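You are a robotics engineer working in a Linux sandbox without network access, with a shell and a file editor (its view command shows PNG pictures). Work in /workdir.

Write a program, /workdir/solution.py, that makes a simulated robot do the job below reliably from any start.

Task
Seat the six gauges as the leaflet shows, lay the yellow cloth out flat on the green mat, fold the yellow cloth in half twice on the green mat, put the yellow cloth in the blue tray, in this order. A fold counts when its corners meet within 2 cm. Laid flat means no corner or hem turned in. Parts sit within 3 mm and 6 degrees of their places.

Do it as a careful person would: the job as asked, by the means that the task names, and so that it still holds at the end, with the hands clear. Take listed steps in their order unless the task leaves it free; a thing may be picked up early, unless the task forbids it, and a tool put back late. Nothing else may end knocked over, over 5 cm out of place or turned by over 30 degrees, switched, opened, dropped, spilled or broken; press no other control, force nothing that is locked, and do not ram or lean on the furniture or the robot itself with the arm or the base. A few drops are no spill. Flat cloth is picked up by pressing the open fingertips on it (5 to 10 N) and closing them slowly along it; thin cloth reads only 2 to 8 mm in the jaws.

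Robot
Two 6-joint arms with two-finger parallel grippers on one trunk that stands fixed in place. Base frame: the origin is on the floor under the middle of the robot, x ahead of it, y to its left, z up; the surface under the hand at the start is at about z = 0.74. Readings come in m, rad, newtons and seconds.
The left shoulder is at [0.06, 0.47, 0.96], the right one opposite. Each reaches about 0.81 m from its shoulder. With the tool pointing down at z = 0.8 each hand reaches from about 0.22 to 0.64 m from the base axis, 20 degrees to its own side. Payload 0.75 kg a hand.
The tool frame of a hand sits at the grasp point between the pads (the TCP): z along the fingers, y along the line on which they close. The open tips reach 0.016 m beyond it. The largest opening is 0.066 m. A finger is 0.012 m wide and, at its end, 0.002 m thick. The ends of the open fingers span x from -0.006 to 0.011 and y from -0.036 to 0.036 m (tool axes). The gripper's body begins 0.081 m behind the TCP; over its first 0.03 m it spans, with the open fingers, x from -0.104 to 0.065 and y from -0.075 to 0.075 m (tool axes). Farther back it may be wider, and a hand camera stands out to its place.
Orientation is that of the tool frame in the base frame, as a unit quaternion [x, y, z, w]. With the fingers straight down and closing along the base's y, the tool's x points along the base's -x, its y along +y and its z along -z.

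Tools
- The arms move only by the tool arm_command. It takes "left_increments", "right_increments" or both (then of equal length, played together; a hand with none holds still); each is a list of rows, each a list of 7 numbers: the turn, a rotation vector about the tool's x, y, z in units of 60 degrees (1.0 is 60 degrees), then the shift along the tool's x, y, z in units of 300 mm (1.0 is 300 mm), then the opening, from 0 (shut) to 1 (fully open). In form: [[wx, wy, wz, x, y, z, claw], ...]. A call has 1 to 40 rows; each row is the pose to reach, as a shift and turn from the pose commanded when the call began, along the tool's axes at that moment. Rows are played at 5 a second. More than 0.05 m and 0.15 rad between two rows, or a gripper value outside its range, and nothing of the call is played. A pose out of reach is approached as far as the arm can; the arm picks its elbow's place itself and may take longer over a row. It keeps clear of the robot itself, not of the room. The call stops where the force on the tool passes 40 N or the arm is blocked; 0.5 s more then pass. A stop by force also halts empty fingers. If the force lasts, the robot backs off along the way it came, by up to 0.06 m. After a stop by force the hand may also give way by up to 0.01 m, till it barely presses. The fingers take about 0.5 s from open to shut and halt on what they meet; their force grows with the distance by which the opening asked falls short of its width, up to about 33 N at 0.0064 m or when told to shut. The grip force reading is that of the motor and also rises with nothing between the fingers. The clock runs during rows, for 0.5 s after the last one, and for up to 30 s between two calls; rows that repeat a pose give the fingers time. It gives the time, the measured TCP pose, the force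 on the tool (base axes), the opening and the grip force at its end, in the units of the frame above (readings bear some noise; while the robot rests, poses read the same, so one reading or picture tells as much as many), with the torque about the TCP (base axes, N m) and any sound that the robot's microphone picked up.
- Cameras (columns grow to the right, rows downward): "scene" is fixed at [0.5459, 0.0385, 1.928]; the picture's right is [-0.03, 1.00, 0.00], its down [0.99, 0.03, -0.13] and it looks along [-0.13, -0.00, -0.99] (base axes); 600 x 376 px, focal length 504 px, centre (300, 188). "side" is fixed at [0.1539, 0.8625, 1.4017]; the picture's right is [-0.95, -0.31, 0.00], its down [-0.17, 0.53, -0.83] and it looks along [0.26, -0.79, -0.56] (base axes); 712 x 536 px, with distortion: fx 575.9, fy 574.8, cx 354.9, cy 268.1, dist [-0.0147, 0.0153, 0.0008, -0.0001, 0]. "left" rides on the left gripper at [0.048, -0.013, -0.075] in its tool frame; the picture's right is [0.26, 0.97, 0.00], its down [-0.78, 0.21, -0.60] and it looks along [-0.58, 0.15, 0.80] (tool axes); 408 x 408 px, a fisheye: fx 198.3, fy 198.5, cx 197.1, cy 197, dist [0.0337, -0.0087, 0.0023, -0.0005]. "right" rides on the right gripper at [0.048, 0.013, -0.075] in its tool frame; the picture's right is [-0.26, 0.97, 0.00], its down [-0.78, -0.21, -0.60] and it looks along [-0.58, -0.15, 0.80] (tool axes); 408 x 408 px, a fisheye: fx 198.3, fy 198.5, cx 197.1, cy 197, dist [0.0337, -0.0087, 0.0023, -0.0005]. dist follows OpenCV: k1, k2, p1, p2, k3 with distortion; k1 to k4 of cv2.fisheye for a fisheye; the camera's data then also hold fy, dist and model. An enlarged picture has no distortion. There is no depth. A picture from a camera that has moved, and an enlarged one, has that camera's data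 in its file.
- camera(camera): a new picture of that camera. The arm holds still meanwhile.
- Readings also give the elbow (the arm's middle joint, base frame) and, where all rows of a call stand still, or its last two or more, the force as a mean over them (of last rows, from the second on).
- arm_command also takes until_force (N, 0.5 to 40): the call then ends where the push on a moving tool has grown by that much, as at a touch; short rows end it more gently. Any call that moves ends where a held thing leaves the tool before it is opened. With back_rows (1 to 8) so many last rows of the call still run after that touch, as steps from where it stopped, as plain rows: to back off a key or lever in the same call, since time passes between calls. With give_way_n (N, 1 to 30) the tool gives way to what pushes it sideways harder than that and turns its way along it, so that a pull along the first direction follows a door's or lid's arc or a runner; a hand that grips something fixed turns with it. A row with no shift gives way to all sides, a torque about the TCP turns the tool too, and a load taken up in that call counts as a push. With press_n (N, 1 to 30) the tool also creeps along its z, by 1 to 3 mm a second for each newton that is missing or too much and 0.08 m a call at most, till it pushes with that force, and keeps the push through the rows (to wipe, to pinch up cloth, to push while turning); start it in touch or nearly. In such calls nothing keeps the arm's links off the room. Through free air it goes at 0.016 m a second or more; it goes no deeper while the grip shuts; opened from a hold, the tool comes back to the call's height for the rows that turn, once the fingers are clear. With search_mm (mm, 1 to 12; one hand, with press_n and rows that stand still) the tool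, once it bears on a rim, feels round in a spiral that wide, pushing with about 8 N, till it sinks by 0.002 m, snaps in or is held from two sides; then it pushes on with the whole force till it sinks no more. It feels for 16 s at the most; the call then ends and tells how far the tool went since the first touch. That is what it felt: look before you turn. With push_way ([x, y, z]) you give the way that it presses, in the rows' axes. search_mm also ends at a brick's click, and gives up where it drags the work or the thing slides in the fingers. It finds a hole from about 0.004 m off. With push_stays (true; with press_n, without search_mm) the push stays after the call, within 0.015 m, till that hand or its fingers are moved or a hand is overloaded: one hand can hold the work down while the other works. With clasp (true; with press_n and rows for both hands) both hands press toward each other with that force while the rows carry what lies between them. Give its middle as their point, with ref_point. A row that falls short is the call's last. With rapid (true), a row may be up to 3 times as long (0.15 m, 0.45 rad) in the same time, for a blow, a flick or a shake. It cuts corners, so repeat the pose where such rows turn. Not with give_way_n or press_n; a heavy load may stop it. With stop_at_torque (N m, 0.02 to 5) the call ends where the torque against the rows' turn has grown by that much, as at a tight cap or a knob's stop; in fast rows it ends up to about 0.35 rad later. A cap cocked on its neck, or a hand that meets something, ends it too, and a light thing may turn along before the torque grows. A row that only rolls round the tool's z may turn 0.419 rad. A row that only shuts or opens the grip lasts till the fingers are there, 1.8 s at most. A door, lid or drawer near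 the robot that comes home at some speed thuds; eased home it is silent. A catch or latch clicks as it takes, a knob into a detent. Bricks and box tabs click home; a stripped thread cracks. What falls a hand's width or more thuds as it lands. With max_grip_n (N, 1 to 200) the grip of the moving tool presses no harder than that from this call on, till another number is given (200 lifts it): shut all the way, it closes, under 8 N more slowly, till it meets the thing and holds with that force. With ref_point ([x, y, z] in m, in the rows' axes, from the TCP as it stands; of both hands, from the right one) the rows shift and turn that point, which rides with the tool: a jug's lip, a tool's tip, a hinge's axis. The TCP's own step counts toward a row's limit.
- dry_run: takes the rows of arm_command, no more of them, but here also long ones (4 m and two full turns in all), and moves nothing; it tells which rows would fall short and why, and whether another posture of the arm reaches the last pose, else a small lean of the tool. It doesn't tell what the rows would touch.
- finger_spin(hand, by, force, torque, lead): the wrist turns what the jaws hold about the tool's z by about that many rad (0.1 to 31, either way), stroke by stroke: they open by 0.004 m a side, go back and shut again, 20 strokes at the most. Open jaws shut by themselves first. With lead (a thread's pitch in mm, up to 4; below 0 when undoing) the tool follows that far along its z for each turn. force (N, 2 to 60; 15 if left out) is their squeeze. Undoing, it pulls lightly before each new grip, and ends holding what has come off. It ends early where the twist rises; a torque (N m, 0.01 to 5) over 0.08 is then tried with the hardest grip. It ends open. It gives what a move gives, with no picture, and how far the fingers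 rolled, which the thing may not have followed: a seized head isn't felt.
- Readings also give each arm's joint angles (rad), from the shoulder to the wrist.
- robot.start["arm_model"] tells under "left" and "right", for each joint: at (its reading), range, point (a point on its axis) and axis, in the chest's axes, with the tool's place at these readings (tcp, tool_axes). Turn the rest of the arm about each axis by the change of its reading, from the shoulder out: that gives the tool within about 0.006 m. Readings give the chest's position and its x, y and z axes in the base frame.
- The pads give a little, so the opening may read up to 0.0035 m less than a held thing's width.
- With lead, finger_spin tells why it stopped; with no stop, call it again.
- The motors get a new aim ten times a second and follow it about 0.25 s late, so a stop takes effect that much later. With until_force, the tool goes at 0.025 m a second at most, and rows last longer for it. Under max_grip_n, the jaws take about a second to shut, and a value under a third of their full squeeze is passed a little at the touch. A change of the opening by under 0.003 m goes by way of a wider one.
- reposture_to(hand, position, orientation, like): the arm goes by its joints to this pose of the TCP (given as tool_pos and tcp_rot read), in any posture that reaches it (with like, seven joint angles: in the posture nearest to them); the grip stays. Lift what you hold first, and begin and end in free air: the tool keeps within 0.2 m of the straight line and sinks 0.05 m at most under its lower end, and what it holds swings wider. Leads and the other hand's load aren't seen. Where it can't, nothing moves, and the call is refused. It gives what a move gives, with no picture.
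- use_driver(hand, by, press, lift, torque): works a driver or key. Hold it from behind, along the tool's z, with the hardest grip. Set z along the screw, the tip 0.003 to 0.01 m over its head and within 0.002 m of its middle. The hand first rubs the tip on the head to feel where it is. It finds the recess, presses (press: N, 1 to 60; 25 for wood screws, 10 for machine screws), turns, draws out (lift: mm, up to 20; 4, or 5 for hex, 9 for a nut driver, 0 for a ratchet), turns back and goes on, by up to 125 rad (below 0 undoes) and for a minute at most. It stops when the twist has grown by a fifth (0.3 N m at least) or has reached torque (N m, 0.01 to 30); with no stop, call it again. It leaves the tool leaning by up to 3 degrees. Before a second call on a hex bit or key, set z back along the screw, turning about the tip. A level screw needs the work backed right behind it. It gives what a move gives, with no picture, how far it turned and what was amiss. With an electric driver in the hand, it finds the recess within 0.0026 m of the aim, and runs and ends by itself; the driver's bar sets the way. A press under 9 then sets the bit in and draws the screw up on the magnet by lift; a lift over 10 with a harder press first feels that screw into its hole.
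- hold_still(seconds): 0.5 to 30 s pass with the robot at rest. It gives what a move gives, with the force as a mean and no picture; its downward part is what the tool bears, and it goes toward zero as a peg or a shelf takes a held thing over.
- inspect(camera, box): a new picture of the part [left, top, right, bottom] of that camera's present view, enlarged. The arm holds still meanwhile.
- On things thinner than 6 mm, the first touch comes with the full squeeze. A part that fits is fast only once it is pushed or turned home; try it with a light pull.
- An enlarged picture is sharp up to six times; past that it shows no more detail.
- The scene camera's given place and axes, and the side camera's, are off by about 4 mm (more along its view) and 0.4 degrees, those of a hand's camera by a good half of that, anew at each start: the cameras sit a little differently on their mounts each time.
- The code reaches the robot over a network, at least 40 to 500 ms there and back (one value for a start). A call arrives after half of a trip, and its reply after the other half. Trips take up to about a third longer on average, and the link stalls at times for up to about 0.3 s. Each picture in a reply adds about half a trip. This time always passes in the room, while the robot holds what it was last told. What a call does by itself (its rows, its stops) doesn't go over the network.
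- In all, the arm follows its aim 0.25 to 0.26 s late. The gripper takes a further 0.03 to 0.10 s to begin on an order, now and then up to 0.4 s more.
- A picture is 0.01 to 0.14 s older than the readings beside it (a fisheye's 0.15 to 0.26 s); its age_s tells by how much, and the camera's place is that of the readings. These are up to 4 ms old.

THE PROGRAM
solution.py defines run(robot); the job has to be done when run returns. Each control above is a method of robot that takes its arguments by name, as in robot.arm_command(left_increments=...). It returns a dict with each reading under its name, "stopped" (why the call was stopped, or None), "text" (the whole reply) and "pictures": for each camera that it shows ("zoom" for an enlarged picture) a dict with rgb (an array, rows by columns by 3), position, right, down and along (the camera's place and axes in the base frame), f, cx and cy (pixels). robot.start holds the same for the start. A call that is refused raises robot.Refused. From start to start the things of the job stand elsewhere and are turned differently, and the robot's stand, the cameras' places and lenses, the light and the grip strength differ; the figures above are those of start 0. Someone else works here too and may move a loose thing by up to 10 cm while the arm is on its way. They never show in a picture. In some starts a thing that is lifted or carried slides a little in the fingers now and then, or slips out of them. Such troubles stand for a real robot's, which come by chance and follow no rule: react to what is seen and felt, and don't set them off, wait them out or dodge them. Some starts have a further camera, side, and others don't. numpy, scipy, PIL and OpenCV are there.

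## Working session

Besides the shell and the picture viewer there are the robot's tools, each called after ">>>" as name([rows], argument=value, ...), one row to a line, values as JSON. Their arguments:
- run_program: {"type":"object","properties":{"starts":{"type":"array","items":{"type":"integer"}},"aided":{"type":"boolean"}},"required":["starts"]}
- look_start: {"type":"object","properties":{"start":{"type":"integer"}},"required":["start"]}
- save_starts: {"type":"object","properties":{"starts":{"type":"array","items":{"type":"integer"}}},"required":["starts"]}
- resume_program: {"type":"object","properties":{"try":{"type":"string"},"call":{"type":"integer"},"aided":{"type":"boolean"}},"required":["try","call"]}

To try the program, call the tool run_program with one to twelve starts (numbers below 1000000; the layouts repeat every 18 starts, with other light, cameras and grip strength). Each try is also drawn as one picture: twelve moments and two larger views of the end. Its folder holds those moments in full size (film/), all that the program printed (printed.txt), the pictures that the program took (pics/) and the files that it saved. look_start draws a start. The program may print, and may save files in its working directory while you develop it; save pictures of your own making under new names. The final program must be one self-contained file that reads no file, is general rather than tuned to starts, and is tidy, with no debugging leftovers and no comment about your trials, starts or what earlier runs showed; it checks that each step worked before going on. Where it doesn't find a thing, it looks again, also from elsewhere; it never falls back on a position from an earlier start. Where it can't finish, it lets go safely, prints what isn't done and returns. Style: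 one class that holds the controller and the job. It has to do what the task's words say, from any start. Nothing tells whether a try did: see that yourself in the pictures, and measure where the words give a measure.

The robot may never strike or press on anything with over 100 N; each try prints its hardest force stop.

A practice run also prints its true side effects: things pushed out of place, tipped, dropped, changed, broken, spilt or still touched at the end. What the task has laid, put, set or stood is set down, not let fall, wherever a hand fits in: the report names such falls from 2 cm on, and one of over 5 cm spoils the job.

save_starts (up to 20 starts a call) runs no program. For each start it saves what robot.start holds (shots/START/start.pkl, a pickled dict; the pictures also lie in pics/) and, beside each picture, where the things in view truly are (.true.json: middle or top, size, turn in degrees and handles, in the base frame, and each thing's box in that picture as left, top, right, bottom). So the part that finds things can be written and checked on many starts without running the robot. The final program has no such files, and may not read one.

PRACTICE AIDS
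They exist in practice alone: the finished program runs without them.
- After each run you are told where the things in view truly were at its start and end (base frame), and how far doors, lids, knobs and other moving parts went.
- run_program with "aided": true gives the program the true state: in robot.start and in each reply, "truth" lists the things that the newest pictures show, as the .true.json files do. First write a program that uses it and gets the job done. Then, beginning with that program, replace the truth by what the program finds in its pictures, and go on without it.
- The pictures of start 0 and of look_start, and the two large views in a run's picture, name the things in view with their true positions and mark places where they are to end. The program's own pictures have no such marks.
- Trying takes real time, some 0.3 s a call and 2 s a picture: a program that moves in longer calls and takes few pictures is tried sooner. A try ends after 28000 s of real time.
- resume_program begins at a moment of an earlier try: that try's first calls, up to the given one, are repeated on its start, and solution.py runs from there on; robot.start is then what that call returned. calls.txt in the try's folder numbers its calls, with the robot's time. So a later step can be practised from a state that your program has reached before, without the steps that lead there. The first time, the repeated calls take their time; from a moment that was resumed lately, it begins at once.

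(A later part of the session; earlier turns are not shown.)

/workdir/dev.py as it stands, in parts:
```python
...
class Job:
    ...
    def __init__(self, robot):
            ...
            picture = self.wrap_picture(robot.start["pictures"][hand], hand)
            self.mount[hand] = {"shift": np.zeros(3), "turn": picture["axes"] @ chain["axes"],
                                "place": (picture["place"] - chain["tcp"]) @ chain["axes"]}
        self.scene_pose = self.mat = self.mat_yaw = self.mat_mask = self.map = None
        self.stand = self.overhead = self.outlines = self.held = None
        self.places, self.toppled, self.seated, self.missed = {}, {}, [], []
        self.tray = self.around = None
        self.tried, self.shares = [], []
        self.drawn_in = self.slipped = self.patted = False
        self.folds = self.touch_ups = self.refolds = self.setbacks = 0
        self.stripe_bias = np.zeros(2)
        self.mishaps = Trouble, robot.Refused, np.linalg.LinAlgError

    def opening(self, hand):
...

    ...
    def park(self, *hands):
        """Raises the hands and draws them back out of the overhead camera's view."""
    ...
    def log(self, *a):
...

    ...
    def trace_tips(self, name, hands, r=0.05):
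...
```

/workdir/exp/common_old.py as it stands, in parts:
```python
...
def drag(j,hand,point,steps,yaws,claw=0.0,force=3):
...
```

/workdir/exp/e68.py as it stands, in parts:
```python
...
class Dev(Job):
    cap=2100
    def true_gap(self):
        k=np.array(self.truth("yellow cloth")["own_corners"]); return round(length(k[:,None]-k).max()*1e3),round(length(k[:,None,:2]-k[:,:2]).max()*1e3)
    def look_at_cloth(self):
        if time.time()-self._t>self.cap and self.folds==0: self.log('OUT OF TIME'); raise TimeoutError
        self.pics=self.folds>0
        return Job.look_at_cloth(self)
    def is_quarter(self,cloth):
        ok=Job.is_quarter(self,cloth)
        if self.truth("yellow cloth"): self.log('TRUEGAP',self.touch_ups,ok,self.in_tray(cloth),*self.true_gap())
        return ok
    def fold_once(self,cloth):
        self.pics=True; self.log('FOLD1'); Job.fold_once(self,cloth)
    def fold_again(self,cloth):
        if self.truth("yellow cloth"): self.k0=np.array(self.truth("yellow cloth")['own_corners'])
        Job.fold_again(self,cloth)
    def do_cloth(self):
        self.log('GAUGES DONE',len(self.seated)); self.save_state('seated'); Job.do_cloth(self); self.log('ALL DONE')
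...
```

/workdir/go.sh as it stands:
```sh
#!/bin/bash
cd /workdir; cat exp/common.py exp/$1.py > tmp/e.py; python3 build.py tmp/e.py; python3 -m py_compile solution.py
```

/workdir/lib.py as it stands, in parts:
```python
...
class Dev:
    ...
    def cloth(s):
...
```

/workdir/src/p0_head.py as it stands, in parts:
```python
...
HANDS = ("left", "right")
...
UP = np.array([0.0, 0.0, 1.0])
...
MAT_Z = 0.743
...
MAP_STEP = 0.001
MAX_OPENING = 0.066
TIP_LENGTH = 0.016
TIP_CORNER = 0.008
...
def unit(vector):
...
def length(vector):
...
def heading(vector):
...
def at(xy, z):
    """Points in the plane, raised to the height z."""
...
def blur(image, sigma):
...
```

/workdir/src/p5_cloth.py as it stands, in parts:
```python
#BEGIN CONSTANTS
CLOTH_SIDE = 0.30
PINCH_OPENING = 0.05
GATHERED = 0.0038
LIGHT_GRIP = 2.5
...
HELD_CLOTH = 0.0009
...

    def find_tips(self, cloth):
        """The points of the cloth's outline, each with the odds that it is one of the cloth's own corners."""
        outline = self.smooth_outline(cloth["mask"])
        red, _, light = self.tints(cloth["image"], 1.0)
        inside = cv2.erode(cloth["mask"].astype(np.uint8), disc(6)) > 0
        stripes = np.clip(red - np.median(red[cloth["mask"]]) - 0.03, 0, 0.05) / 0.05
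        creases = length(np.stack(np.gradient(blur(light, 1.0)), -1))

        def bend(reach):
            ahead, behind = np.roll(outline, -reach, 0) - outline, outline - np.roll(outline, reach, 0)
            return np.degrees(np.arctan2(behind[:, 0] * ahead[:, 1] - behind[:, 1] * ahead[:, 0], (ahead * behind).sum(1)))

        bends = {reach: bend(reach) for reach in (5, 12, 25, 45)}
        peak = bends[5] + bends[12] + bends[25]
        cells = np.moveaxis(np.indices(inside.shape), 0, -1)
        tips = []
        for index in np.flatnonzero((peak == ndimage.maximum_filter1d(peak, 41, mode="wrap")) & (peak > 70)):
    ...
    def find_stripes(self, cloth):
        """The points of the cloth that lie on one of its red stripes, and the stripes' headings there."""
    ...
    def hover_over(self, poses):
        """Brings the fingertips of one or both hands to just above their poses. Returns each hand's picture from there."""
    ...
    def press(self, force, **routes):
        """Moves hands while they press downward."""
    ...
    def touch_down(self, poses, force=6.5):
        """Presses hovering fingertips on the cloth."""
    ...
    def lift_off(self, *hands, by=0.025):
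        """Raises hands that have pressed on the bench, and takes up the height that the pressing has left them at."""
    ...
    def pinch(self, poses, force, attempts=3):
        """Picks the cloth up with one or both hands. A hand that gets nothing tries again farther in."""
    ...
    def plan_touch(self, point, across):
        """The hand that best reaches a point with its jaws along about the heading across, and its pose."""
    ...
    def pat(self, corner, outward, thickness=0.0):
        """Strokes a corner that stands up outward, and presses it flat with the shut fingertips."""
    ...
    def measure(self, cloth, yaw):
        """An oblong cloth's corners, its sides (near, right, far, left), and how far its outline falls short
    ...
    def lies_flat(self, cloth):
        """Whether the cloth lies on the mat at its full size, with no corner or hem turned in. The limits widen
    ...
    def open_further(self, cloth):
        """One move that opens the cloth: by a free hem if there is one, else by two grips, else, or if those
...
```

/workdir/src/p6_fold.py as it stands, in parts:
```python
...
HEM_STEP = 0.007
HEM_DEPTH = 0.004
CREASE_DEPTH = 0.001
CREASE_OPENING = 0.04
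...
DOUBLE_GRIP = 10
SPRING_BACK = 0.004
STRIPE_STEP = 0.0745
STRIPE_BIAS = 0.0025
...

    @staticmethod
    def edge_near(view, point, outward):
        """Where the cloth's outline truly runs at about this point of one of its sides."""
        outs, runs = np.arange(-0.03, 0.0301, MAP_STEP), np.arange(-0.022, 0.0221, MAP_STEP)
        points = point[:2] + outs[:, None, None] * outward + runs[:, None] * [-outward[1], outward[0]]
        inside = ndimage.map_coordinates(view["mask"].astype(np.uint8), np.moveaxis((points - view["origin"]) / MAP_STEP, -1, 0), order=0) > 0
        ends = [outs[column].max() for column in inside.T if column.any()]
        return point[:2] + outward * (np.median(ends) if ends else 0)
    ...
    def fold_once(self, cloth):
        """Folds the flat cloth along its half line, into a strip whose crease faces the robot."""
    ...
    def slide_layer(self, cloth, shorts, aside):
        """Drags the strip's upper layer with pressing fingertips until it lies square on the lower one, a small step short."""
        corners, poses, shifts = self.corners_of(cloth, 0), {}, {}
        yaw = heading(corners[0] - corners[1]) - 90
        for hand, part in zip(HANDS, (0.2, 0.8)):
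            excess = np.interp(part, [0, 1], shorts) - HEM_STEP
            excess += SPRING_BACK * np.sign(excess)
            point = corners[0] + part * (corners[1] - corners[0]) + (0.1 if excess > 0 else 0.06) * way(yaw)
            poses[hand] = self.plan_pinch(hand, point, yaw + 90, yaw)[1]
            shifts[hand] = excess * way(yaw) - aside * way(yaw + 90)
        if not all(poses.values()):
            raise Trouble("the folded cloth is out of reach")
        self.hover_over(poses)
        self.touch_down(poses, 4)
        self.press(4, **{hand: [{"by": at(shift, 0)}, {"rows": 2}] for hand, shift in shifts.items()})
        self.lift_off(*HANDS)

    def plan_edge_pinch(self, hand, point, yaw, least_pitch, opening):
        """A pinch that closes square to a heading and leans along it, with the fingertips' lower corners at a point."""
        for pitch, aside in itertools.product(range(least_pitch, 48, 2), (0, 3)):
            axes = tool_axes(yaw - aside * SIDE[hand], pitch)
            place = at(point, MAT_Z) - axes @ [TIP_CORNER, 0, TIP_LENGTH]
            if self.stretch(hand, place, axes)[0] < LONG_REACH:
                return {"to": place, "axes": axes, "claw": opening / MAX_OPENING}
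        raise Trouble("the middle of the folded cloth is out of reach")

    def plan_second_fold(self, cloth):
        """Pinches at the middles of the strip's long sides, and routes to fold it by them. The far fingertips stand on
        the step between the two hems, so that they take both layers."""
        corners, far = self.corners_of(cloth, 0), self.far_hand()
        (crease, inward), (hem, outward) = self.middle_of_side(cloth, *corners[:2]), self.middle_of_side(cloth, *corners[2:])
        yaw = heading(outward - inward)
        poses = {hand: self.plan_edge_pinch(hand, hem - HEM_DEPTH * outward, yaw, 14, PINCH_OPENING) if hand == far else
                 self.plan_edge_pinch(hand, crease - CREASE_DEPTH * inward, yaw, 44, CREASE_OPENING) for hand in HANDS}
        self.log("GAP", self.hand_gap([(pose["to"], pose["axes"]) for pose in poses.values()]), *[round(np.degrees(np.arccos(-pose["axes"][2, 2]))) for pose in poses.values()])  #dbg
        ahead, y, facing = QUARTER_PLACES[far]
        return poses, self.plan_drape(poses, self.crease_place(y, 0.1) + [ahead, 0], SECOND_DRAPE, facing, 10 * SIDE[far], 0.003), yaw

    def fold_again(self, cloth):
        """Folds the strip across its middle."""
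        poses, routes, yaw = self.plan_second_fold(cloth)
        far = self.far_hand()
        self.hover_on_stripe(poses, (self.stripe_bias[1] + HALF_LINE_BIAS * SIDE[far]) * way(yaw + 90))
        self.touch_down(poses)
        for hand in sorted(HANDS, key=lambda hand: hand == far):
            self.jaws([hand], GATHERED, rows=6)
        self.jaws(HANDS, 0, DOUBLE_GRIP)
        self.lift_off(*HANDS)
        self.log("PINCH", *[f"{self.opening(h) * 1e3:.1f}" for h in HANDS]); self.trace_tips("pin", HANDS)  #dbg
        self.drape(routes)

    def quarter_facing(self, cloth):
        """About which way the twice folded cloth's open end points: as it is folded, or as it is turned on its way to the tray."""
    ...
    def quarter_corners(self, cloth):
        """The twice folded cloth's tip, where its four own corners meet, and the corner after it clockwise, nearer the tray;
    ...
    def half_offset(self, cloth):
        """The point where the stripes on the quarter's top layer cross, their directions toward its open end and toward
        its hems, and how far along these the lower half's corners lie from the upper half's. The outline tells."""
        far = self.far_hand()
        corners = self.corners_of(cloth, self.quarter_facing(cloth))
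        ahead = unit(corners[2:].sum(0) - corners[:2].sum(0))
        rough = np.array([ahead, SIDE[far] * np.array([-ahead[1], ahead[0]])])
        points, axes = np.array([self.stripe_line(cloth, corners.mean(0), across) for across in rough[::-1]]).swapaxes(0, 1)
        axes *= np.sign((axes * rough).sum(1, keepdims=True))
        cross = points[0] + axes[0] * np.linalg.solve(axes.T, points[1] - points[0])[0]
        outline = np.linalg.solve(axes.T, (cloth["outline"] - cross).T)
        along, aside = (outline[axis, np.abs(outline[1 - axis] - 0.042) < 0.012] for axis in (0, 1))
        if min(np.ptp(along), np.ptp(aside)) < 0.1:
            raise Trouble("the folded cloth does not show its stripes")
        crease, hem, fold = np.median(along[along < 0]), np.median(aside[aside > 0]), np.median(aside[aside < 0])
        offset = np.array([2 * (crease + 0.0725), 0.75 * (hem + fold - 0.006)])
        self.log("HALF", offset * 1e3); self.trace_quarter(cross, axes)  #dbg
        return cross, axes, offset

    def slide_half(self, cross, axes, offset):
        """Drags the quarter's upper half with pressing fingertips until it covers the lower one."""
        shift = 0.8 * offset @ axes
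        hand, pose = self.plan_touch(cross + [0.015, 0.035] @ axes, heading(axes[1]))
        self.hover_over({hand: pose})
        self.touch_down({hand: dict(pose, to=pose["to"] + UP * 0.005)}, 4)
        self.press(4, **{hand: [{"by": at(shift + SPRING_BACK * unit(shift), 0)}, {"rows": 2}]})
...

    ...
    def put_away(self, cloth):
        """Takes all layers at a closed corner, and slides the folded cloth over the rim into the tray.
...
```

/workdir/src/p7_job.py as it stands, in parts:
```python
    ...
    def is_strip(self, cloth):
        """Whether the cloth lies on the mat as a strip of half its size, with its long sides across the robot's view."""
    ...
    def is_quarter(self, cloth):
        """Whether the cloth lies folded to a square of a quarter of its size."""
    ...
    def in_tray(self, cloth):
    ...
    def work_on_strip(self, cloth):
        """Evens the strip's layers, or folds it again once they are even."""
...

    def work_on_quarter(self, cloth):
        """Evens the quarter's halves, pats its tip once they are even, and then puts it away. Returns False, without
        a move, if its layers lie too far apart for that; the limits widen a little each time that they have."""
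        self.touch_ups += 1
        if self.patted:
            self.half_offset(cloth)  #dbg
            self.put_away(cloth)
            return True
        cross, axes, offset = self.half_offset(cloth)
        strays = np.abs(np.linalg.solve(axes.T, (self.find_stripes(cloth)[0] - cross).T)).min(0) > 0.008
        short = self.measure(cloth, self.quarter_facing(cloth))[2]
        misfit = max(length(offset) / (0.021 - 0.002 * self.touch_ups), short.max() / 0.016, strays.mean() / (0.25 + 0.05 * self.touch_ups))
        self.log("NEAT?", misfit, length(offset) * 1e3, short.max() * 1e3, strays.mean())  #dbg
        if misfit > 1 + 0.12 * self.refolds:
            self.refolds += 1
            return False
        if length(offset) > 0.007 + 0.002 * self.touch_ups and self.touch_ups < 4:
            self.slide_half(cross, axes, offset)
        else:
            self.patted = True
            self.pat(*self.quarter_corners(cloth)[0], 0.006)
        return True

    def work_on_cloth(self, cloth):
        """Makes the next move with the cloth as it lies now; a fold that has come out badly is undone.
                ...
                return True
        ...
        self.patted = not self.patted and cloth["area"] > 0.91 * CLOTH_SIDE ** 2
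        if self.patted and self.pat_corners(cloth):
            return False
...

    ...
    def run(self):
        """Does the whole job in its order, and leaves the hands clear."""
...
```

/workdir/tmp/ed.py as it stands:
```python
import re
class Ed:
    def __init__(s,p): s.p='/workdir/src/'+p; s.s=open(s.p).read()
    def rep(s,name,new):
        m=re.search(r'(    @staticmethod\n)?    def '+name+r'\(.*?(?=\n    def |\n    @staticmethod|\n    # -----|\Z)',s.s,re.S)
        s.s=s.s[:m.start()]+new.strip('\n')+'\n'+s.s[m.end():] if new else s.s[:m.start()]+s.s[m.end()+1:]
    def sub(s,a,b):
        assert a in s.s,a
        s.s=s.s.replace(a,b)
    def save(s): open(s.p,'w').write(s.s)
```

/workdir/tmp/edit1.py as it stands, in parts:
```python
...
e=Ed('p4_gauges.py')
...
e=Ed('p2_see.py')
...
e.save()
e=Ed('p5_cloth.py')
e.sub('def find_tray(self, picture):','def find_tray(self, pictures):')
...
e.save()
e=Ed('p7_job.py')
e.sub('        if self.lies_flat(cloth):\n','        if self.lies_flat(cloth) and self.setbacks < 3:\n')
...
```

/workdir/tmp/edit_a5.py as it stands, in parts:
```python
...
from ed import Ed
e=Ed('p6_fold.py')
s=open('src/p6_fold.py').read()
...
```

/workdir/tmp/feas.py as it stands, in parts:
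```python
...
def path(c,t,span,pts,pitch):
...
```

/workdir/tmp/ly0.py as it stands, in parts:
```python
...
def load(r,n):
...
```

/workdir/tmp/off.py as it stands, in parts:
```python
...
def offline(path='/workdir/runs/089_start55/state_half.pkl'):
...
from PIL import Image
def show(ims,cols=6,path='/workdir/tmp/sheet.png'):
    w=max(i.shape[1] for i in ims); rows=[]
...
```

```bash
cd /workdir; cat > tmp/qn7.py <<'E'
import pickle,numpy as np
R=[r for r in pickle.load(open('tmp/R.pkl','rb')) if np.isfinite(r['f']).all()]
for r in R:
    if r['tray']: continue
    K=r['K']; y=K[:2].mean(0)-K[2:].mean(0); I=lambda v:' '.join('%3d'%round(x) for x in v)
    print(r['name'].replace('_start','/').ljust(12),r['far'][0],r['tu'],'g%2d'%r['gap'],'y',I(y),'|off',I(r['off']),'|f',I(r['f'][:8]),'|s%.2f'%r['stray'],'sh%2d'%r['short'].max(),'|',' '.join('(%d %d %d)'%(*a,z) for a,z in zip(K,r['z'])))
E
python3 tmp/qn7.py
```

```text
157/84c640   l 0 g36 y  -2  22 |off   8  27 |f   8  27  -6 -16  15  14 -18 -14 |s0.44 sh16 | (-1 17 1) (-1 27 3) (0 7 6) (1 -5 18)
157/84c649   l 1 g31 y  -5  15 |off   4  21 |f   3  20  -4 -14  16   9 -12  -9 |s0.38 sh 5 | (-6 3 1) (-6 18 3) (-3 -1 5) (0 -7 20)
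157/84c658   l 2 g27 y  -6  12 |off   5  14 |f   3  15  -4  -9  11   7 -11  -8 |s0.37 sh10 | (-8 -1 1) (-8 13 3) (-4 -5 3) (0 -6 20)
157/84c667   l 3 g25 y  -6  10 |off   5  13 |f   3  15  -4  -9  11   8 -12  -8 |s0.36 sh 9 | (-8 -2 1) (-7 12 2) (-3 -4 4) (-1 -5 19)
157/86c465   l 0 g14 y  -1   1 |off  -6   0 |f  -1   4   1  -1   1   2 -11   0 |s0.33 sh 7 | (-12 -1 2) (-12 -3 1) (-14 2 5) (-8 -10 7)
157/86c474   l 1 g13 y  -3   1 |off  -7   0 |f  -2   5   2  -1   0   3 -10  -1 |s0.33 sh 7 | (-14 0 2) (-14 -4 1) (-13 2 4) (-8 -9 6)
157/87c356   r 0 g20 y  -7   4 |off  -8  -3 |f   6   1   2  -1   6   1  -1  -3 |s0.10 sh 6 | (-18 -2 1) (-3 -4 1) (-2 -6 15) (-4 -9 12)
157/87c365   r 1 g18 y  -1   7 |off  -6   1 |f   8   3   1  -4   8   4  -2  -6 |s0.30 sh 5 | (-14 0 1) (0 -1 1) (-5 -7 15) (-5 -8 13)
157/87c374   r 2 g17 y  -5   4 |off  -8   0 |f   6   3   2  -4   7   3  -2  -5 |s0.20 sh 4 | (-16 0 1) (-1 -1 1) (-3 -5 10) (-5 -4 9)
157/89c718   r 0 g31 y  19   3 |off  32   5 |f  28   8 -18  -4  28   3 -23 -26 |s0.48 sh 9 | (23 -2 23) (9 -7 13) (-5 -2 12) (0 -12 21)
157/89c727   r 1 g25 y   8   1 |off  10   3 |f   8   8  -7  -2  13   6 -12  -4 |s0.39 sh 9 | (2 -6 22) (-9 -11 12) (-20 -6 12) (-2 -14 22)
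157/89c736   r 2 g24 y   7   2 |off  11   3 |f  10   9  -7  -1  12   6 -12  -2 |s0.40 sh10 | (6 -3 9) (-9 -8 2) (-17 -3 9) (1 -12 15)
157/90c412   r 0 g23 y -15  11 |off -15   5 |f  -3  11   6  -2  -2   2  -1  -6 |s0.21 sh13 | (-19 3 1) (-17 5 2) (-5 -4 6) (-1 -8 8)
157/90c421   r 1 g16 y  -5  10 |off  -7   2 |f  -1   7   1  -1  -1   3   1  -5 |s0.17 sh 7 | (-9 0 2) (-6 1 2) (-1 -6 8) (-3 -11 11)
157/90c430   r 2 g14 y  -7   9 |off  -8   1 |f  -1   6   2  -1  -2   3   1  -4 |s0.16 sh 6 | (-9 0 2) (-6 2 3) (0 -5 6) (-2 -10 9)
157/91c620   l 0 g17 y  -2  -5 |off  -6  -5 |f  -2   0   1   1  -3   0  -3  -3 |s0.03 sh 5 | (-4 -22 1) (-6 -5 1) (-4 -8 2) (-1 -9 12)
157/91c629   l 1 g16 y   0  -4 |off  -6   4 |f  -2   6   1  -5  -1   3  -2  -7 |s0.02 sh 6 | (-4 -14 1) (-5 1 1) (-4 0 3) (-4 -6 11)
157/91c638   l 2 g16 y  -2  -4 |off  -7  -1 |f  -1   3   2  -2  -1   3  -3  -7 |s0.02 sh 6 | (-4 -18 1) (-6 -2 1) (-2 -4 1) (-3 -8 9)
157/92c333   r 0 g24 y -13   6 |off  -7   4 |f  -2   6   1  -5  -2   0  -1  -6 |s0.06 sh 9 | (-22 -2 1) (-13 -10 1) (-7 -9 7) (-2 -15 7)
157/92c342   r 1 g24 y -13   5 |off  -6   3 |f  -2   5   1  -4  -2   1   0  -7 |s0.04 sh 9 | (-23 -2 1) (-13 -11 1) (-6 -9 1) (-3 -15 3)
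157/93c275   r 0 g13 y  -7   3 |off  -2  -4 |f   3   1  -1   0   1  -1  -2  -2 |s0.00 sh 6 | (-9 -2 2) (-6 -3 5) (-3 -3 7) (1 -8 9)
157/93c284   r 1 g18 y  -6   7 |off  -2   8 |f   2   9  -1  -8   1   3  -2  -5 |s0.00 sh 8 | (-11 6 2) (-7 6 5) (-7 5 7) (0 -7 8)
157/93c293   r 2 g20 y  -8   6 |off  -2   8 |f   2   9  -1  -8   1   3  -2  -5 |s0.00 sh 7 | (-11 6 2) (-8 6 5) (-5 7 6) (0 -7 9)
157/94c411   r 0 g33 y  10  -7 |off  -8  12 |f  12  15   2  -7   5  10   1 -11 |s0.37 sh23 | (-7 5 1) (9 -9 1) (-13 13 9) (-3 -3 13)
157/95c542   l 1 g38 y  14 -25 |off  23 -12 |f   7   6 -13  16   3   1  -9  -1 |s0.11 sh17 | (5 -28 1) (0 -27 3) (-15 3 1) (-8 -8 19)
157/95c551   l 2 g30 y   2 -14 |off   5  -2 |f  -1  10  -4   7   4   2  -6  -2 |s0.15 sh27 | (-17 -11 1) (-11 -19 1) (-24 7 4) (-8 -9 21)
157/95c560   l 3 g33 y   1 -16 |off   1  -2 |f   1  10  -3   7   3   2  -6  -2 |s0.15 sh26 | (-18 -11 1) (-10 -21 1) (-24 8 2) (-6 -9 17)
157/95c578   l 4 g33 y   1 -16 |off   1  -2 |f   1   9  -2   6   4   2  -7  -2 |s0.13 sh21 | (-18 -11 1) (-9 -21 1) (-24 8 2) (-5 -10 17)
157/95c596   l 5 g32 y   0 -15 |off   1   0 |f   1  10  -3   4   3   2  -7  -2 |s0.12 sh20 | (-17 -10 1) (-8 -20 1) (-22 8 2) (-4 -9 17)
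162/102c372  l 0 g19 y  -1  15 |off  -3   6 |f   5  13   0  -1  18   3 -11   0 |s0.32 sh16 | (-6 12 2) (-6 8 1) (-7 -3 5) (-3 -5 9)
162/102c608  l 0 g18 y -10   5 |off  -8  -1 |f   0   4   2   0   3   4  -2  -1 |s0.17 sh11 | (-8 -7 4) (-17 -3 13) (-2 -9 18) (-4 -10 22)
162/102c617  l 1 g16 y -10   4 |off  -8  -2 |f   2   4   2   0   2   3  -1   0 |s0.17 sh10 | (-10 -6 1) (-12 0 6) (-1 -7 11) (-1 -7 15)
162/103c390  r 0 g27 y  10  10 |off  23  17 |f  18  19 -13 -10  10  13 -15 -15 |s0.37 sh15 | (19 0 1) (6 19 1) (8 5 6) (-2 -5 10)
162/103c675  r 0 g22 y  -6  14 |off  -5   3 |f   3   9   0  -1   0   0 -10  -5 |s0.22 sh16 | (-14 6 3) (-12 3 6) (-10 -14 6) (-6 -3 8)
162/103c684  r 1 g22 y  -5  14 |off  -5   2 |f   3   8   1   0   1   0 -11  -5 |s0.20 sh16 | (-15 6 3) (-12 1 6) (-11 -15 6) (-6 -4 7)
162/104c657  l 0 g23 y  -5  14 |off  -4   4 |f   0  10   0  -2  13   7 -20  -6 |s0.18 sh11 | (-12 8 1) (-10 6 5) (-6 -4 11) (-6 -7 17)
162/104c666  l 1 g21 y  -5  14 |off  -5   4 |f   0  10   1  -2  13   8 -19  -8 |s0.19 sh11 | (-12 9 1) (-7 4 6) (-5 -6 11) (-5 -7 14)
162/105c366  r 0 g27 y  15   7 |off   3  -3 |f   8   1  -4  -1   9   2  -7  -1 |s0.09 sh 4 | (2 -2 1) (5 2 3) (-16 -10 15) (-7 -4 18)
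162/105c375  r 1 g17 y  10   1 |off  -4  -7 |f   3  -2   0   2   7   1  -6   0 |s0.06 sh 4 | (-3 -6 1) (0 -1 3) (-15 -5 11) (-7 -4 12)
162/106c669  l 0 g24 y   0   6 |off  -2  -6 |f   1  -2  -1   0   1   3  -1  -4 |s0.00 sh 8 | (-8 -4 1) (-11 -7 3) (-9 -4 11) (-11 -18 21)
162/106c678  l 1 g21 y  -2   4 |off  -4  -6 |f   2  -2   0   1   1   3   0  -3 |s0.00 sh 7 | (-11 -4 1) (-10 -7 2) (-7 -3 7) (-9 -15 19)
162/107c329  r 0 g12 y  -7   3 |off  -3  -2 |f   2   2   0   0   2   0  -3  -3 |s0.00 sh10 | (-9 -2 1) (-6 2 4) (-2 0 8) (0 -6 8)
162/107c338  r 1 g16 y -10  -2 |off  -6 -10 |f   2  -2   1   5   2  -3  -3   1 |s0.02 sh11 | (-15 -9 1) (-11 -5 2) (-4 -4 4) (-1 -6 8)
162/97c387   r 0 g24 y   7   4 |off  18  11 |f  13  12 -11  -9   4   7 -15  -7 |s0.21 sh14 | (1 3 4) (-3 -7 23) (-10 1 25) (-5 -14 19)
162/97c551   r 0 g32 y  11 -17 |off  -6 -19 |f   8  -3   1  16  -2  -3   2   6 |s0.19 sh18 | (-14 -20 1) (4 -27 4) (-20 -5 8) (-13 -9 15)
162/99c381   r 0 g19 y -10   5 |off -17   4 |f  -3   6   6  -5  -1   4   3  -7 |s0.25 sh 6 | (-14 2 7) (-14 7 1) (-7 2 7) (-2 -2 11)
162/99c390   r 1 g 8 y   0   2 |off  -9   3 |f  -2   5   3  -5   0   3   2  -5 |s0.16 sh 4 | (-3 1 3) (-3 3 1) (-4 2 6) (-2 -1 7)
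162/99c399   r 2 g 8 y  -4   2 |off -13   2 |f  -2   5   4  -4   0   3   3  -6 |s0.15 sh 3 | (-5 1 2) (-6 3 1) (-3 3 4) (-1 -1 5)
```

```bash
cd /workdir; cat > tmp/qn6.py <<'E'
import pickle,numpy as np,itertools
R=[r for r in pickle.load(open('tmp/R.pkl','rb')) if np.isfinite(r['f']).all() and r['short'].max()<17.5 and '95c' not in r['name']]
Y=np.array([r['K'][:2].mean(0)-r['K'][2:].mean(0) for r in R]); T=np.array([r['tray'] for r in R]); far=np.array([r['far']=='right' for r in R])
F=np.array([r['f'] for r in R]); O=np.array([r['off'] for r in R]); g=np.array([r['name'].split('c')[0] for r in R])
print(len(R),T.sum(),'sd true',Y.std(0).round(1),'mean',Y.mean(0).round(1),'old err mat',(O-Y)[~T].mean(0).round(1),(O-Y)[~T].std(0).round(1))
X0=np.c_[F,10*(T&far),10*(T&~far),10*far]
for ax,sets in ((0,[(0,),(0,2),(0,2,12),(0,8),(0,10),(0,10,12),(0,3),(0,2,3,12)]),(1,[(1,),(3,),(1,3),(1,3,12),(1,3,12,13),(1,3,13),(1,11),(9,11),(1,3,14)])):
    for S in sets:
        n=len(S); X=np.c_[X0[:,S],np.ones(len(R))]; e=np.zeros(len(R))
        for u in set(g):
            m=g==u; w=np.linalg.solve(X[~m].T@X[~m]+1e-3*np.eye(n+1),X[~m].T@Y[~m,ax]); e[m]=X[m]@w-Y[m,ax]
        print(ax,round(np.sqrt((e**2).mean()),1),S,np.linalg.lstsq(X,Y[:,ax],rcond=None)[0].round(2),'tray',round(np.sqrt((e[T]**2).mean()),1),'mat',round(np.sqrt((e[~T]**2).mean()),1))
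E
python3 tmp/qn6.py
```

```text
55 14 sd true [7.7 6.4] mean [-2.7  4.9] old err mat [ 0.8 -2.9] [6.5 5.7]
0 5.5 (0,) [ 0.97 -5.71] tray 5.9 mat 5.4
0 5.5 (0, 2) [ 0.81 -0.19 -5.81] tray 6.0 mat 5.3
0 5.4 (0, 2, 12) [ 0.51 -0.64 -0.64 -5.17] tray 5.5 mat 5.3
0 5.6 (0, 8) [ 0.59  0.41 -6.27] tray 6.0 mat 5.5
0 5.5 (0, 10) [ 0.71 -0.35 -6.42] tray 5.8 mat 5.4
0 5.6 (0, 10, 12) [ 0.66 -0.43 -0.17 -6.38] tray 5.9 mat 5.5
0 5.6 (0, 3) [ 0.98  0.19 -4.98] tray 6.1 mat 5.4
0 5.2 (0, 2, 3, 12) [ 0.33 -0.92  0.36 -1.05 -3.39] tray 5.4 mat 5.1
1 4.4 (1,) [0.76 0.56] tray 4.7 mat 4.3
1 6.2 (3,) [-0.58  2.66] tray 6.9 mat 5.9
1 4.4 (1, 3) [0.85 0.16 0.66] tray 4.9 mat 4.2
1 4.5 (1, 3, 12) [ 0.82  0.15 -0.09  0.93] tray 5.2 mat 4.3
1 4.6 (1, 3, 12, 13) [ 0.85  0.2  -0.07  0.09  0.85] tray 5.3 mat 4.3
1 4.5 (1, 3, 13) [0.88 0.22 0.12 0.61] tray 5.1 mat 4.2
1 4.5 (1, 11) [0.89 0.28 0.85] tray 4.8 mat 4.4
1 5.2 (9, 11) [0.75 0.01 2.21] tray 6.2 mat 4.8
1 4.7 (1, 3, 14) [0.85 0.15 0.03 0.4 ] tray 5.0 mat 4.6
```

```bash
cd /workdir; python3 - <<'E'
import sys; sys.path.insert(0,'tmp')
from ed import Ed
e=Ed('p5_cloth.py')
e.sub('''        def bend(reach):
            ahead, behind = np.roll(outline, -reach, 0) - outline, outline - np.roll(outline, reach, 0)
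            return np.degrees(np.arctan2(behind[:, 0] * ahead[:, 1] - behind[:, 1] * ahead[:, 0], (ahead * behind).sum(1)))

        bends = {reach: bend(reach) for reach in (5, 12, 25, 45)}
''','''        bends = {reach: self.bend(outline, reach) for reach in (5, 12, 25)}
''')
e.sub('''creases = length(np.stack(np.gradient(blur(light, 1.0)), -1))

''','''creases = length(np.stack(np.gradient(blur(light, 1.0)), -1))
''')
e.sub('''    def find_tips(self, cloth):''','''    @staticmethod
    def bend(outline, reach):
        """By how many degrees an outline turns at each point, seen over so many points to either side."""
        ahead, behind = np.roll(outline, -reach, 0) - outline, outline - np.roll(outline, reach, 0)
        return np.degrees(np.arctan2(behind[:, 0] * ahead[:, 1] - behind[:, 1] * ahead[:, 0], (ahead * behind).sum(1)))

    def find_tips(self, cloth):''')
e.rep('pat_corners','''    def drag(self, point, shift, across, claw, thickness=0.0):
        """Presses fingertips on the cloth and drags it along by a shift."""
        hand, pose = self.plan_touch(point, across)
        pose = dict(pose, to=pose["to"] + UP * thickness, claw=claw)
        self.hover_over({hand: pose})
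        self.touch_down({hand: pose}, 4)
        self.press(4, **{hand: [{"by": at(shift + SPRING_BACK * unit(shift), 0)}, {"rows": 2}]})
        self.lift_off(hand, by=0.05)
        return hand

    def plan_smoothing(self, cloth, may_pat):
        """Moves for those corners of the open cloth that do not reach out fully. One whose point shows is
        drawn out by it; one that looks blunt is curled up, and is patted."""
        corners, _, short = self.measure(cloth, 0)
        bends, moves = self.bend(cloth["outline"], 5), []
        for index, corner in enumerate(corners):
            outward, distances = unit(corner - corners[index - 2]), length(cloth["outline"] - corner)
            sharpness = np.where(distances < 0.028, bends - 1000 * (distances - short[index]), 0)
            tip = cloth["outline"][sharpness.argmax()]
            if short[index] > (0.009 if may_pat else 0.011) and sharpness.max() > 52:
                moves.append(partial(self.drag, tip - 0.004 * outward, 0.8 * (corner - tip), heading(outward), 0.0))
            elif may_pat and 0.006 < short[index] < 0.03:
                moves.append(partial(self.pat, corner, outward))
        self.log("PAT", short * 1e3, *[move.func.__name__ for move in moves])  #dbg
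        return moves
''')
e.sub('CLOTH_SIDE = 0.30\n','CLOTH_SIDE = 0.30\nSPRING_BACK = 0.004\n')
e.save()
e=Ed('p6_fold.py')
e.sub('SPRING_BACK = 0.004\n','')
e.sub('HEM_DEPTH = 0.004','HEM_DEPTH = 0.0062')
e.sub('''        crease, hem, fold = np.median(along[along < 0]), np.median(aside[aside > 0]), np.median(aside[aside < 0])
        offset = np.array([2 * (crease + 0.0725), 0.75 * (hem + fold - 0.006)])
''','''        ahead, behind = np.array([[np.median(sign * run[sign * run > 0]) for run in (along, aside)] for sign in (1, -1)]) - STRIPE_STEP
        offset = 0.85 * ahead - 0.8 * np.maximum(0, behind) - [0.0055, 0.001]
''')
e.sub('if min(np.ptp(along), np.ptp(aside)) < 0.1:','if min(along.max(initial=0), aside.max(initial=0), -along.min(initial=0), -aside.min(initial=0)) < 0.03:')
e.rep('slide_half','')
e.sub('''    def plan_edge_pinch(self, hand, point, yaw, least_pitch, opening):
        """A pinch that closes square to a heading and leans along it, with the fingertips' lower corners at a point."""''','''    def plan_edge_pinch(self, hand, edge, outward, depth, yaw, least_pitch, opening):
        """A pinch that closes square to a heading and leans along it, with the fingertips' lower corners so deep
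        inside a point of the cloth's edge."""''')
e.sub('place = at(point, MAT_Z) - axes @ [TIP_CORNER, 0, TIP_LENGTH]','place = at(edge - depth * outward, MAT_Z) - axes @ [TIP_CORNER, 0, TIP_LENGTH]')
e.sub('return {"to": place, "axes": axes, "claw": opening / MAX_OPENING}','return {"to": place, "axes": axes, "claw": opening / MAX_OPENING, "inward": -0.002 * outward}')
e.sub('self.plan_edge_pinch(hand, hem - HEM_DEPTH * outward, yaw, 14, PINCH_OPENING)','self.plan_edge_pinch(hand, hem, outward, HEM_DEPTH, yaw, 14, PINCH_OPENING)')
e.sub('self.plan_edge_pinch(hand, crease - CREASE_DEPTH * inward, yaw, 44, CREASE_OPENING)','self.plan_edge_pinch(hand, crease, inward, CREASE_DEPTH, yaw, 44, CREASE_OPENING)')
e.sub('''        self.lift_off(*HANDS)
        self.log("PINCH", *[f"{self.opening(h) * 1e3:.1f}" for h in HANDS]); self.trace_tips("pin", HANDS)  #dbg
''','''        self.lift_off(*HANDS)
        self.log("PINCH", *[f"{self.opening(h) * 1e3:.1f}" for h in HANDS]); self.trace_tips("pin", HANDS)  #dbg
        missed = [hand for hand in HANDS if self.opening(hand) < HELD_CLOTH]
        if len(missed) == 1:
            self.pinch_again(missed[0], poses)
''')
e.sub('''    def fold_again(self, cloth):''','''    def pinch_again(self, hand, poses):
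        """Repeats one hand's pinch a little farther in, while the other hand holds its own down on the mat."""
        other, pose = HANDS[hand == "left"], poses[hand]
        self.move(pace=0.012, options={"max_grip_n": 200}, **{hand: {"claw": pose["claw"], "by": UP * 0.02}})
        self.move(pace=0.012, **{other: {"to": poses[other]["to"] + UP * 0.004}})
        self.pinch({hand: dict(pose, to=pose["to"] + at(pose["inward"], 0))}, DOUBLE_GRIP, 2)
        self.move(pace=0.012, **{other: {"by": UP * 0.021}})

    def fold_again(self, cloth):''')
e.save()
e=Ed('p7_job.py')
e.rep('work_on_quarter','''    def work_on_quarter(self, cloth):
        """Evens the quarter's halves, pats its tip once they are even, and then puts it away. Returns False, without
        a move, if its layers lie too far apart for that; the limits widen a little each time that they have."""
        self.touch_ups += 1
        if self.patted:
            self.half_offset(cloth)  #dbg
            self.put_away(cloth)
            return True
        cross, axes, offset = self.half_offset(cloth)
        strays = np.abs(np.linalg.solve(axes.T, (self.find_stripes(cloth)[0] - cross).T)).min(0) > 0.008
        short = self.measure(cloth, self.quarter_facing(cloth))[2]
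        misfit = max(length(offset) / (0.023 - 0.003 * self.touch_ups), short.max() / 0.017, strays.mean() / (0.28 + 0.05 * self.touch_ups))
        self.log("NEAT?", misfit, length(offset) * 1e3, short.max() * 1e3, strays.mean())  #dbg
        if misfit > 1 + 0.12 * self.refolds + 0.25 * self.stowed:
            self.refolds += 1
            return False
        if length(offset) > 0.0065 + 0.0015 * self.touch_ups and self.touch_ups < 4:
            self.log("SLIDE")  #dbg
            self.drag(cross + [0.02, 0.035] @ axes, 1.1 * offset @ axes, heading(axes[1]), PINCH_OPENING / MAX_OPENING, 0.005)
        else:
            self.patted = True
            self.pat(*self.quarter_corners(cloth)[0], 0.006)
        return True
''')
e.rep('work_on_cloth','''    def work_on_open_cloth(self, cloth):
        """Smooths the corners of a cloth that is nearly flat, folds one that is flat, and opens any other further."""
        self.touch_ups += 1
        moves = self.plan_smoothing(cloth, self.touch_ups == 1) if cloth["area"] > 0.91 * CLOTH_SIDE ** 2 and self.touch_ups < 4 else []
        for move in moves:
            self.park(move())
        if moves:
            return
        self.touch_ups = 0
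        if self.lies_flat(cloth) and self.setbacks < 3:
            self.fold_once(cloth)
            self.folds, self.shares = 1, []
        else:
            self.open_further(cloth)

    def work_on_cloth(self, cloth):
        """Makes the next move with the cloth as it lies now; a fold that has come out badly is undone.
        Returns whether the cloth is done."""
        if self.stowed != self.in_tray(cloth):
            self.stowed, self.patted, self.touch_ups = not self.stowed, False, 0
        if self.folds == 2 and self.is_quarter(cloth):
            if self.stowed and self.patted:
                return True
            if self.touch_ups < 8 and self.work_on_quarter(cloth):
                return False
        if self.folds == 1 and self.touch_ups < 6 and self.is_strip(cloth):
            self.work_on_strip(cloth)
            return False
        if self.folds:
            self.folds, self.patted, self.touch_ups = 0, False, 0
        self.work_on_open_cloth(cloth)
        return False
''')
e.save()
E
sed -i 's/self.drawn_in = self.slipped = self.patted = False/self.drawn_in = self.slipped = self.patted = self.stowed = False/' src/init.txt; sed -n 1,16p src/p0_head.py; grep -n "bends\[45\]" src/*.py
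```

```text
"""Seats six gauges in their stand, then spreads, folds and stows the yellow cloth.

The overhead camera makes a map of the bench. Each hand finds its true pose by matching its own
camera against that map, which also calibrates the arm. All places below are in the map's frame.
"""
import contextlib
import itertools
from collections import namedtuple

import cv2
import numpy as np
from scipy import ndimage, optimize
from scipy.spatial.transform import Rotation

HANDS = ("left", "right")
SIDE = {"left": 1.0, "right": -1.0}
```

```bash
cd /workdir; grep -n "ground(" src/*.py | cut -c1-140; grep -l "seat_gauges\|look_at_gauges" exp/*.py | tail -5; grep -n "def posts" -A14 src/p4_gauges.py; grep -n "def seat_gauges" -A45 src/p4_gauges.py; cat bs.sh
```

```text
src/p2_see.py:204:    def ground(self, point):
src/p4_gauges.py:227:            z = STAND_TOP if self.on_stand(self.along_sight(picture, gauge, foot, STAND_TOP)) else self.ground(foot)
src/p4_gauges.py:441:        return at(spot, self.ground(spot)), yaw
src/p5_cloth.py:169:                pose = self.tips_to(at(point, self.ground(point)), tool_axes(yaw, pitch),
exp/e11.py
exp/e12.py
exp/e24.py
exp/e60.py
exp/e66.py
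267:    def posts(self, but=None):
268-        """The things around the stand as upright posts, leaving out one gauge."""
269-        outlines = self.outlines
270-        if but in self.places:
271-            outlines = outlines[length(outlines - self.places[but][:2]) > but.radius + 0.008]
272-        if but in self.toppled:
273-            middle, yaw = self.toppled[but]
274-            along, across = np.array([way(yaw), way(yaw + 90)]) @ (outlines - middle[:2]).T
275-            outlines = outlines[(np.abs(along - 0.007) > 0.046) | (np.abs(across) > but.radius + 0.008)]
276-        posts = [(x, y, gauge.radius, z + gauge.height) for gauge, (x, y, z) in self.places.items() if gauge != but]
277-        return np.array(posts + [(*point, 0.001, STAND_TOP) for point in outlines])
278-
279-    # ---------------------------------------------------------------- handling the gauges
280-
281-    @staticmethod
546:    def seat_gauges(self):
547-        """Seats the plugs and then the rings, as the leaflet shows, and checks them from above.
548-        A gauge that gives trouble again and again is left till last."""
549-        self.persist(self.look_at_gauges)
550-        troubles = dict.fromkeys(GAUGES, 0)
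551-        for _ in range(MOST_GAUGE_ROUNDS):
552-            for gauge in sorted(GAUGES, key=lambda gauge: (troubles[gauge] // 2, gauge not in self.toppled)):
553-                try:
554-                    self.save_state(f"g{self.robot._n}")  #dbg
555-                    if gauge in self.toppled:
556-                        self.stand_up(gauge)
557-                        break
558-                    if gauge not in self.seated:
559-                        self.seat_gauge(gauge)
560-                except self.mishaps as trouble:
561-                    print("Trying again:", trouble)
562-                    self.log("TROUBLE", trouble)  #dbg
563-                    troubles[gauge] += 1
564-                    with contextlib.suppress(*self.mishaps):
565-                        self.free_hand()
566-                    break
567-            self.persist(self.look_at_gauges)
568-            if len(self.seated) == len(GAUGES):
569-                return
570-        raise Trouble("not all gauges could be seated")
#!/bin/bash
# batch summary: bs.sh RUNNUMBER
for d in runs/$1_*; do echo "== $d $(tail -2 $d/printed.txt | grep -i error | cut -c1-200)"; grep -E "GAUGES|TROUBLE|FOLD1|TRUEGAP|ALL DONE|FAILED|OUT OF" $d/log.txt | sed -E 's/\[c([0-9]+) t[0-9]+ w([0-9]+)\]/\1\/\2/' | cut -c1-90 | tr '\n' ';'; echo; echo "  areas: $(grep ' CLOTH ' $d/log.txt | sed -E 's/.*f([0-9]) area ([0-9.]{1,4}).*/\2/' | tr '\n' ' ')"; done
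```

```bash
cd /workdir; sed -i 's/^from collections import namedtuple/from collections import namedtuple\nfrom functools import partial/' src/p0_head.py; sed -i 's/at(point, self.ground(point)), tool_axes(yaw, pitch),/at(point, MAT_Z), tool_axes(yaw, pitch),/' src/p5_cloth.py
sed -i 's/ahead, behind = np.array(\[\[np.median/beyond, behind = np.array([[np.median/; s/offset = 0.85 \* ahead - 0.8/offset = 0.85 * beyond - 0.8/' src/p6_fold.py
sed -e 's/cap=2100/cap=1150/' -e 's/    def do_cloth(self):/    def seat_gauges(self): self.persist(self.look_at_gauges)\n    def do_cloth(self):/' exp/e68.py > exp/e69.py; ./go.sh e69
cat > tmp/fl4.py <<'E'
import sys; sys.path.insert(0,'/workdir/tmp')
from off import *
ims=[]; j=offline('/workdir/runs/162_start100/state_n387f0.pkl'); n=[0,0]
for f in sorted(glob.glob('/workdir/runs/1[56][72]_start*/d_*_cloth.pkl')):
    d=pickle.load(open(f,'rb')); c=d['cloth']
    if c['area']/.09>0.91 and d['truth']:
        T=np.array(d['truth']['own_corners'])
        for m in j.plan_smoothing(c,True):
            n[m.func.__name__=='drag']+=1
            if m.func.__name__!='drag': continue
            p,s=m.args[:2]; cell=((p-c['origin'])/MAP_STEP); M=np.array([[3,0,80-3*cell[1]],[0,3,80-3*cell[0]]],float)
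            im=cv2.warpAffine(c['image'],M,(160,160),flags=cv2.INTER_CUBIC); t=T[length(T[:,:2]-p).argmin()]
            px=lambda q:tuple((M@[*((q[:2]-c['origin'])/MAP_STEP)[::-1],1]).astype(int).tolist())
            cv2.circle(im,px(t),2,(255,0,0),-1); cv2.arrowedLine(im,px(p),px(p+s),(0,0,255))
            cv2.putText(im,f"{f.split('/')[3].replace('_start','/')} c{f[-13:-10]} z{(t[2]-MAT_Z)*1e3:.0f}",(3,12),0,.42,(255,255,255)); ims.append(im)
print(n); show(ims[-60:],10)
E
python3 tmp/fl4.py
```

```text
[140, 24]
```

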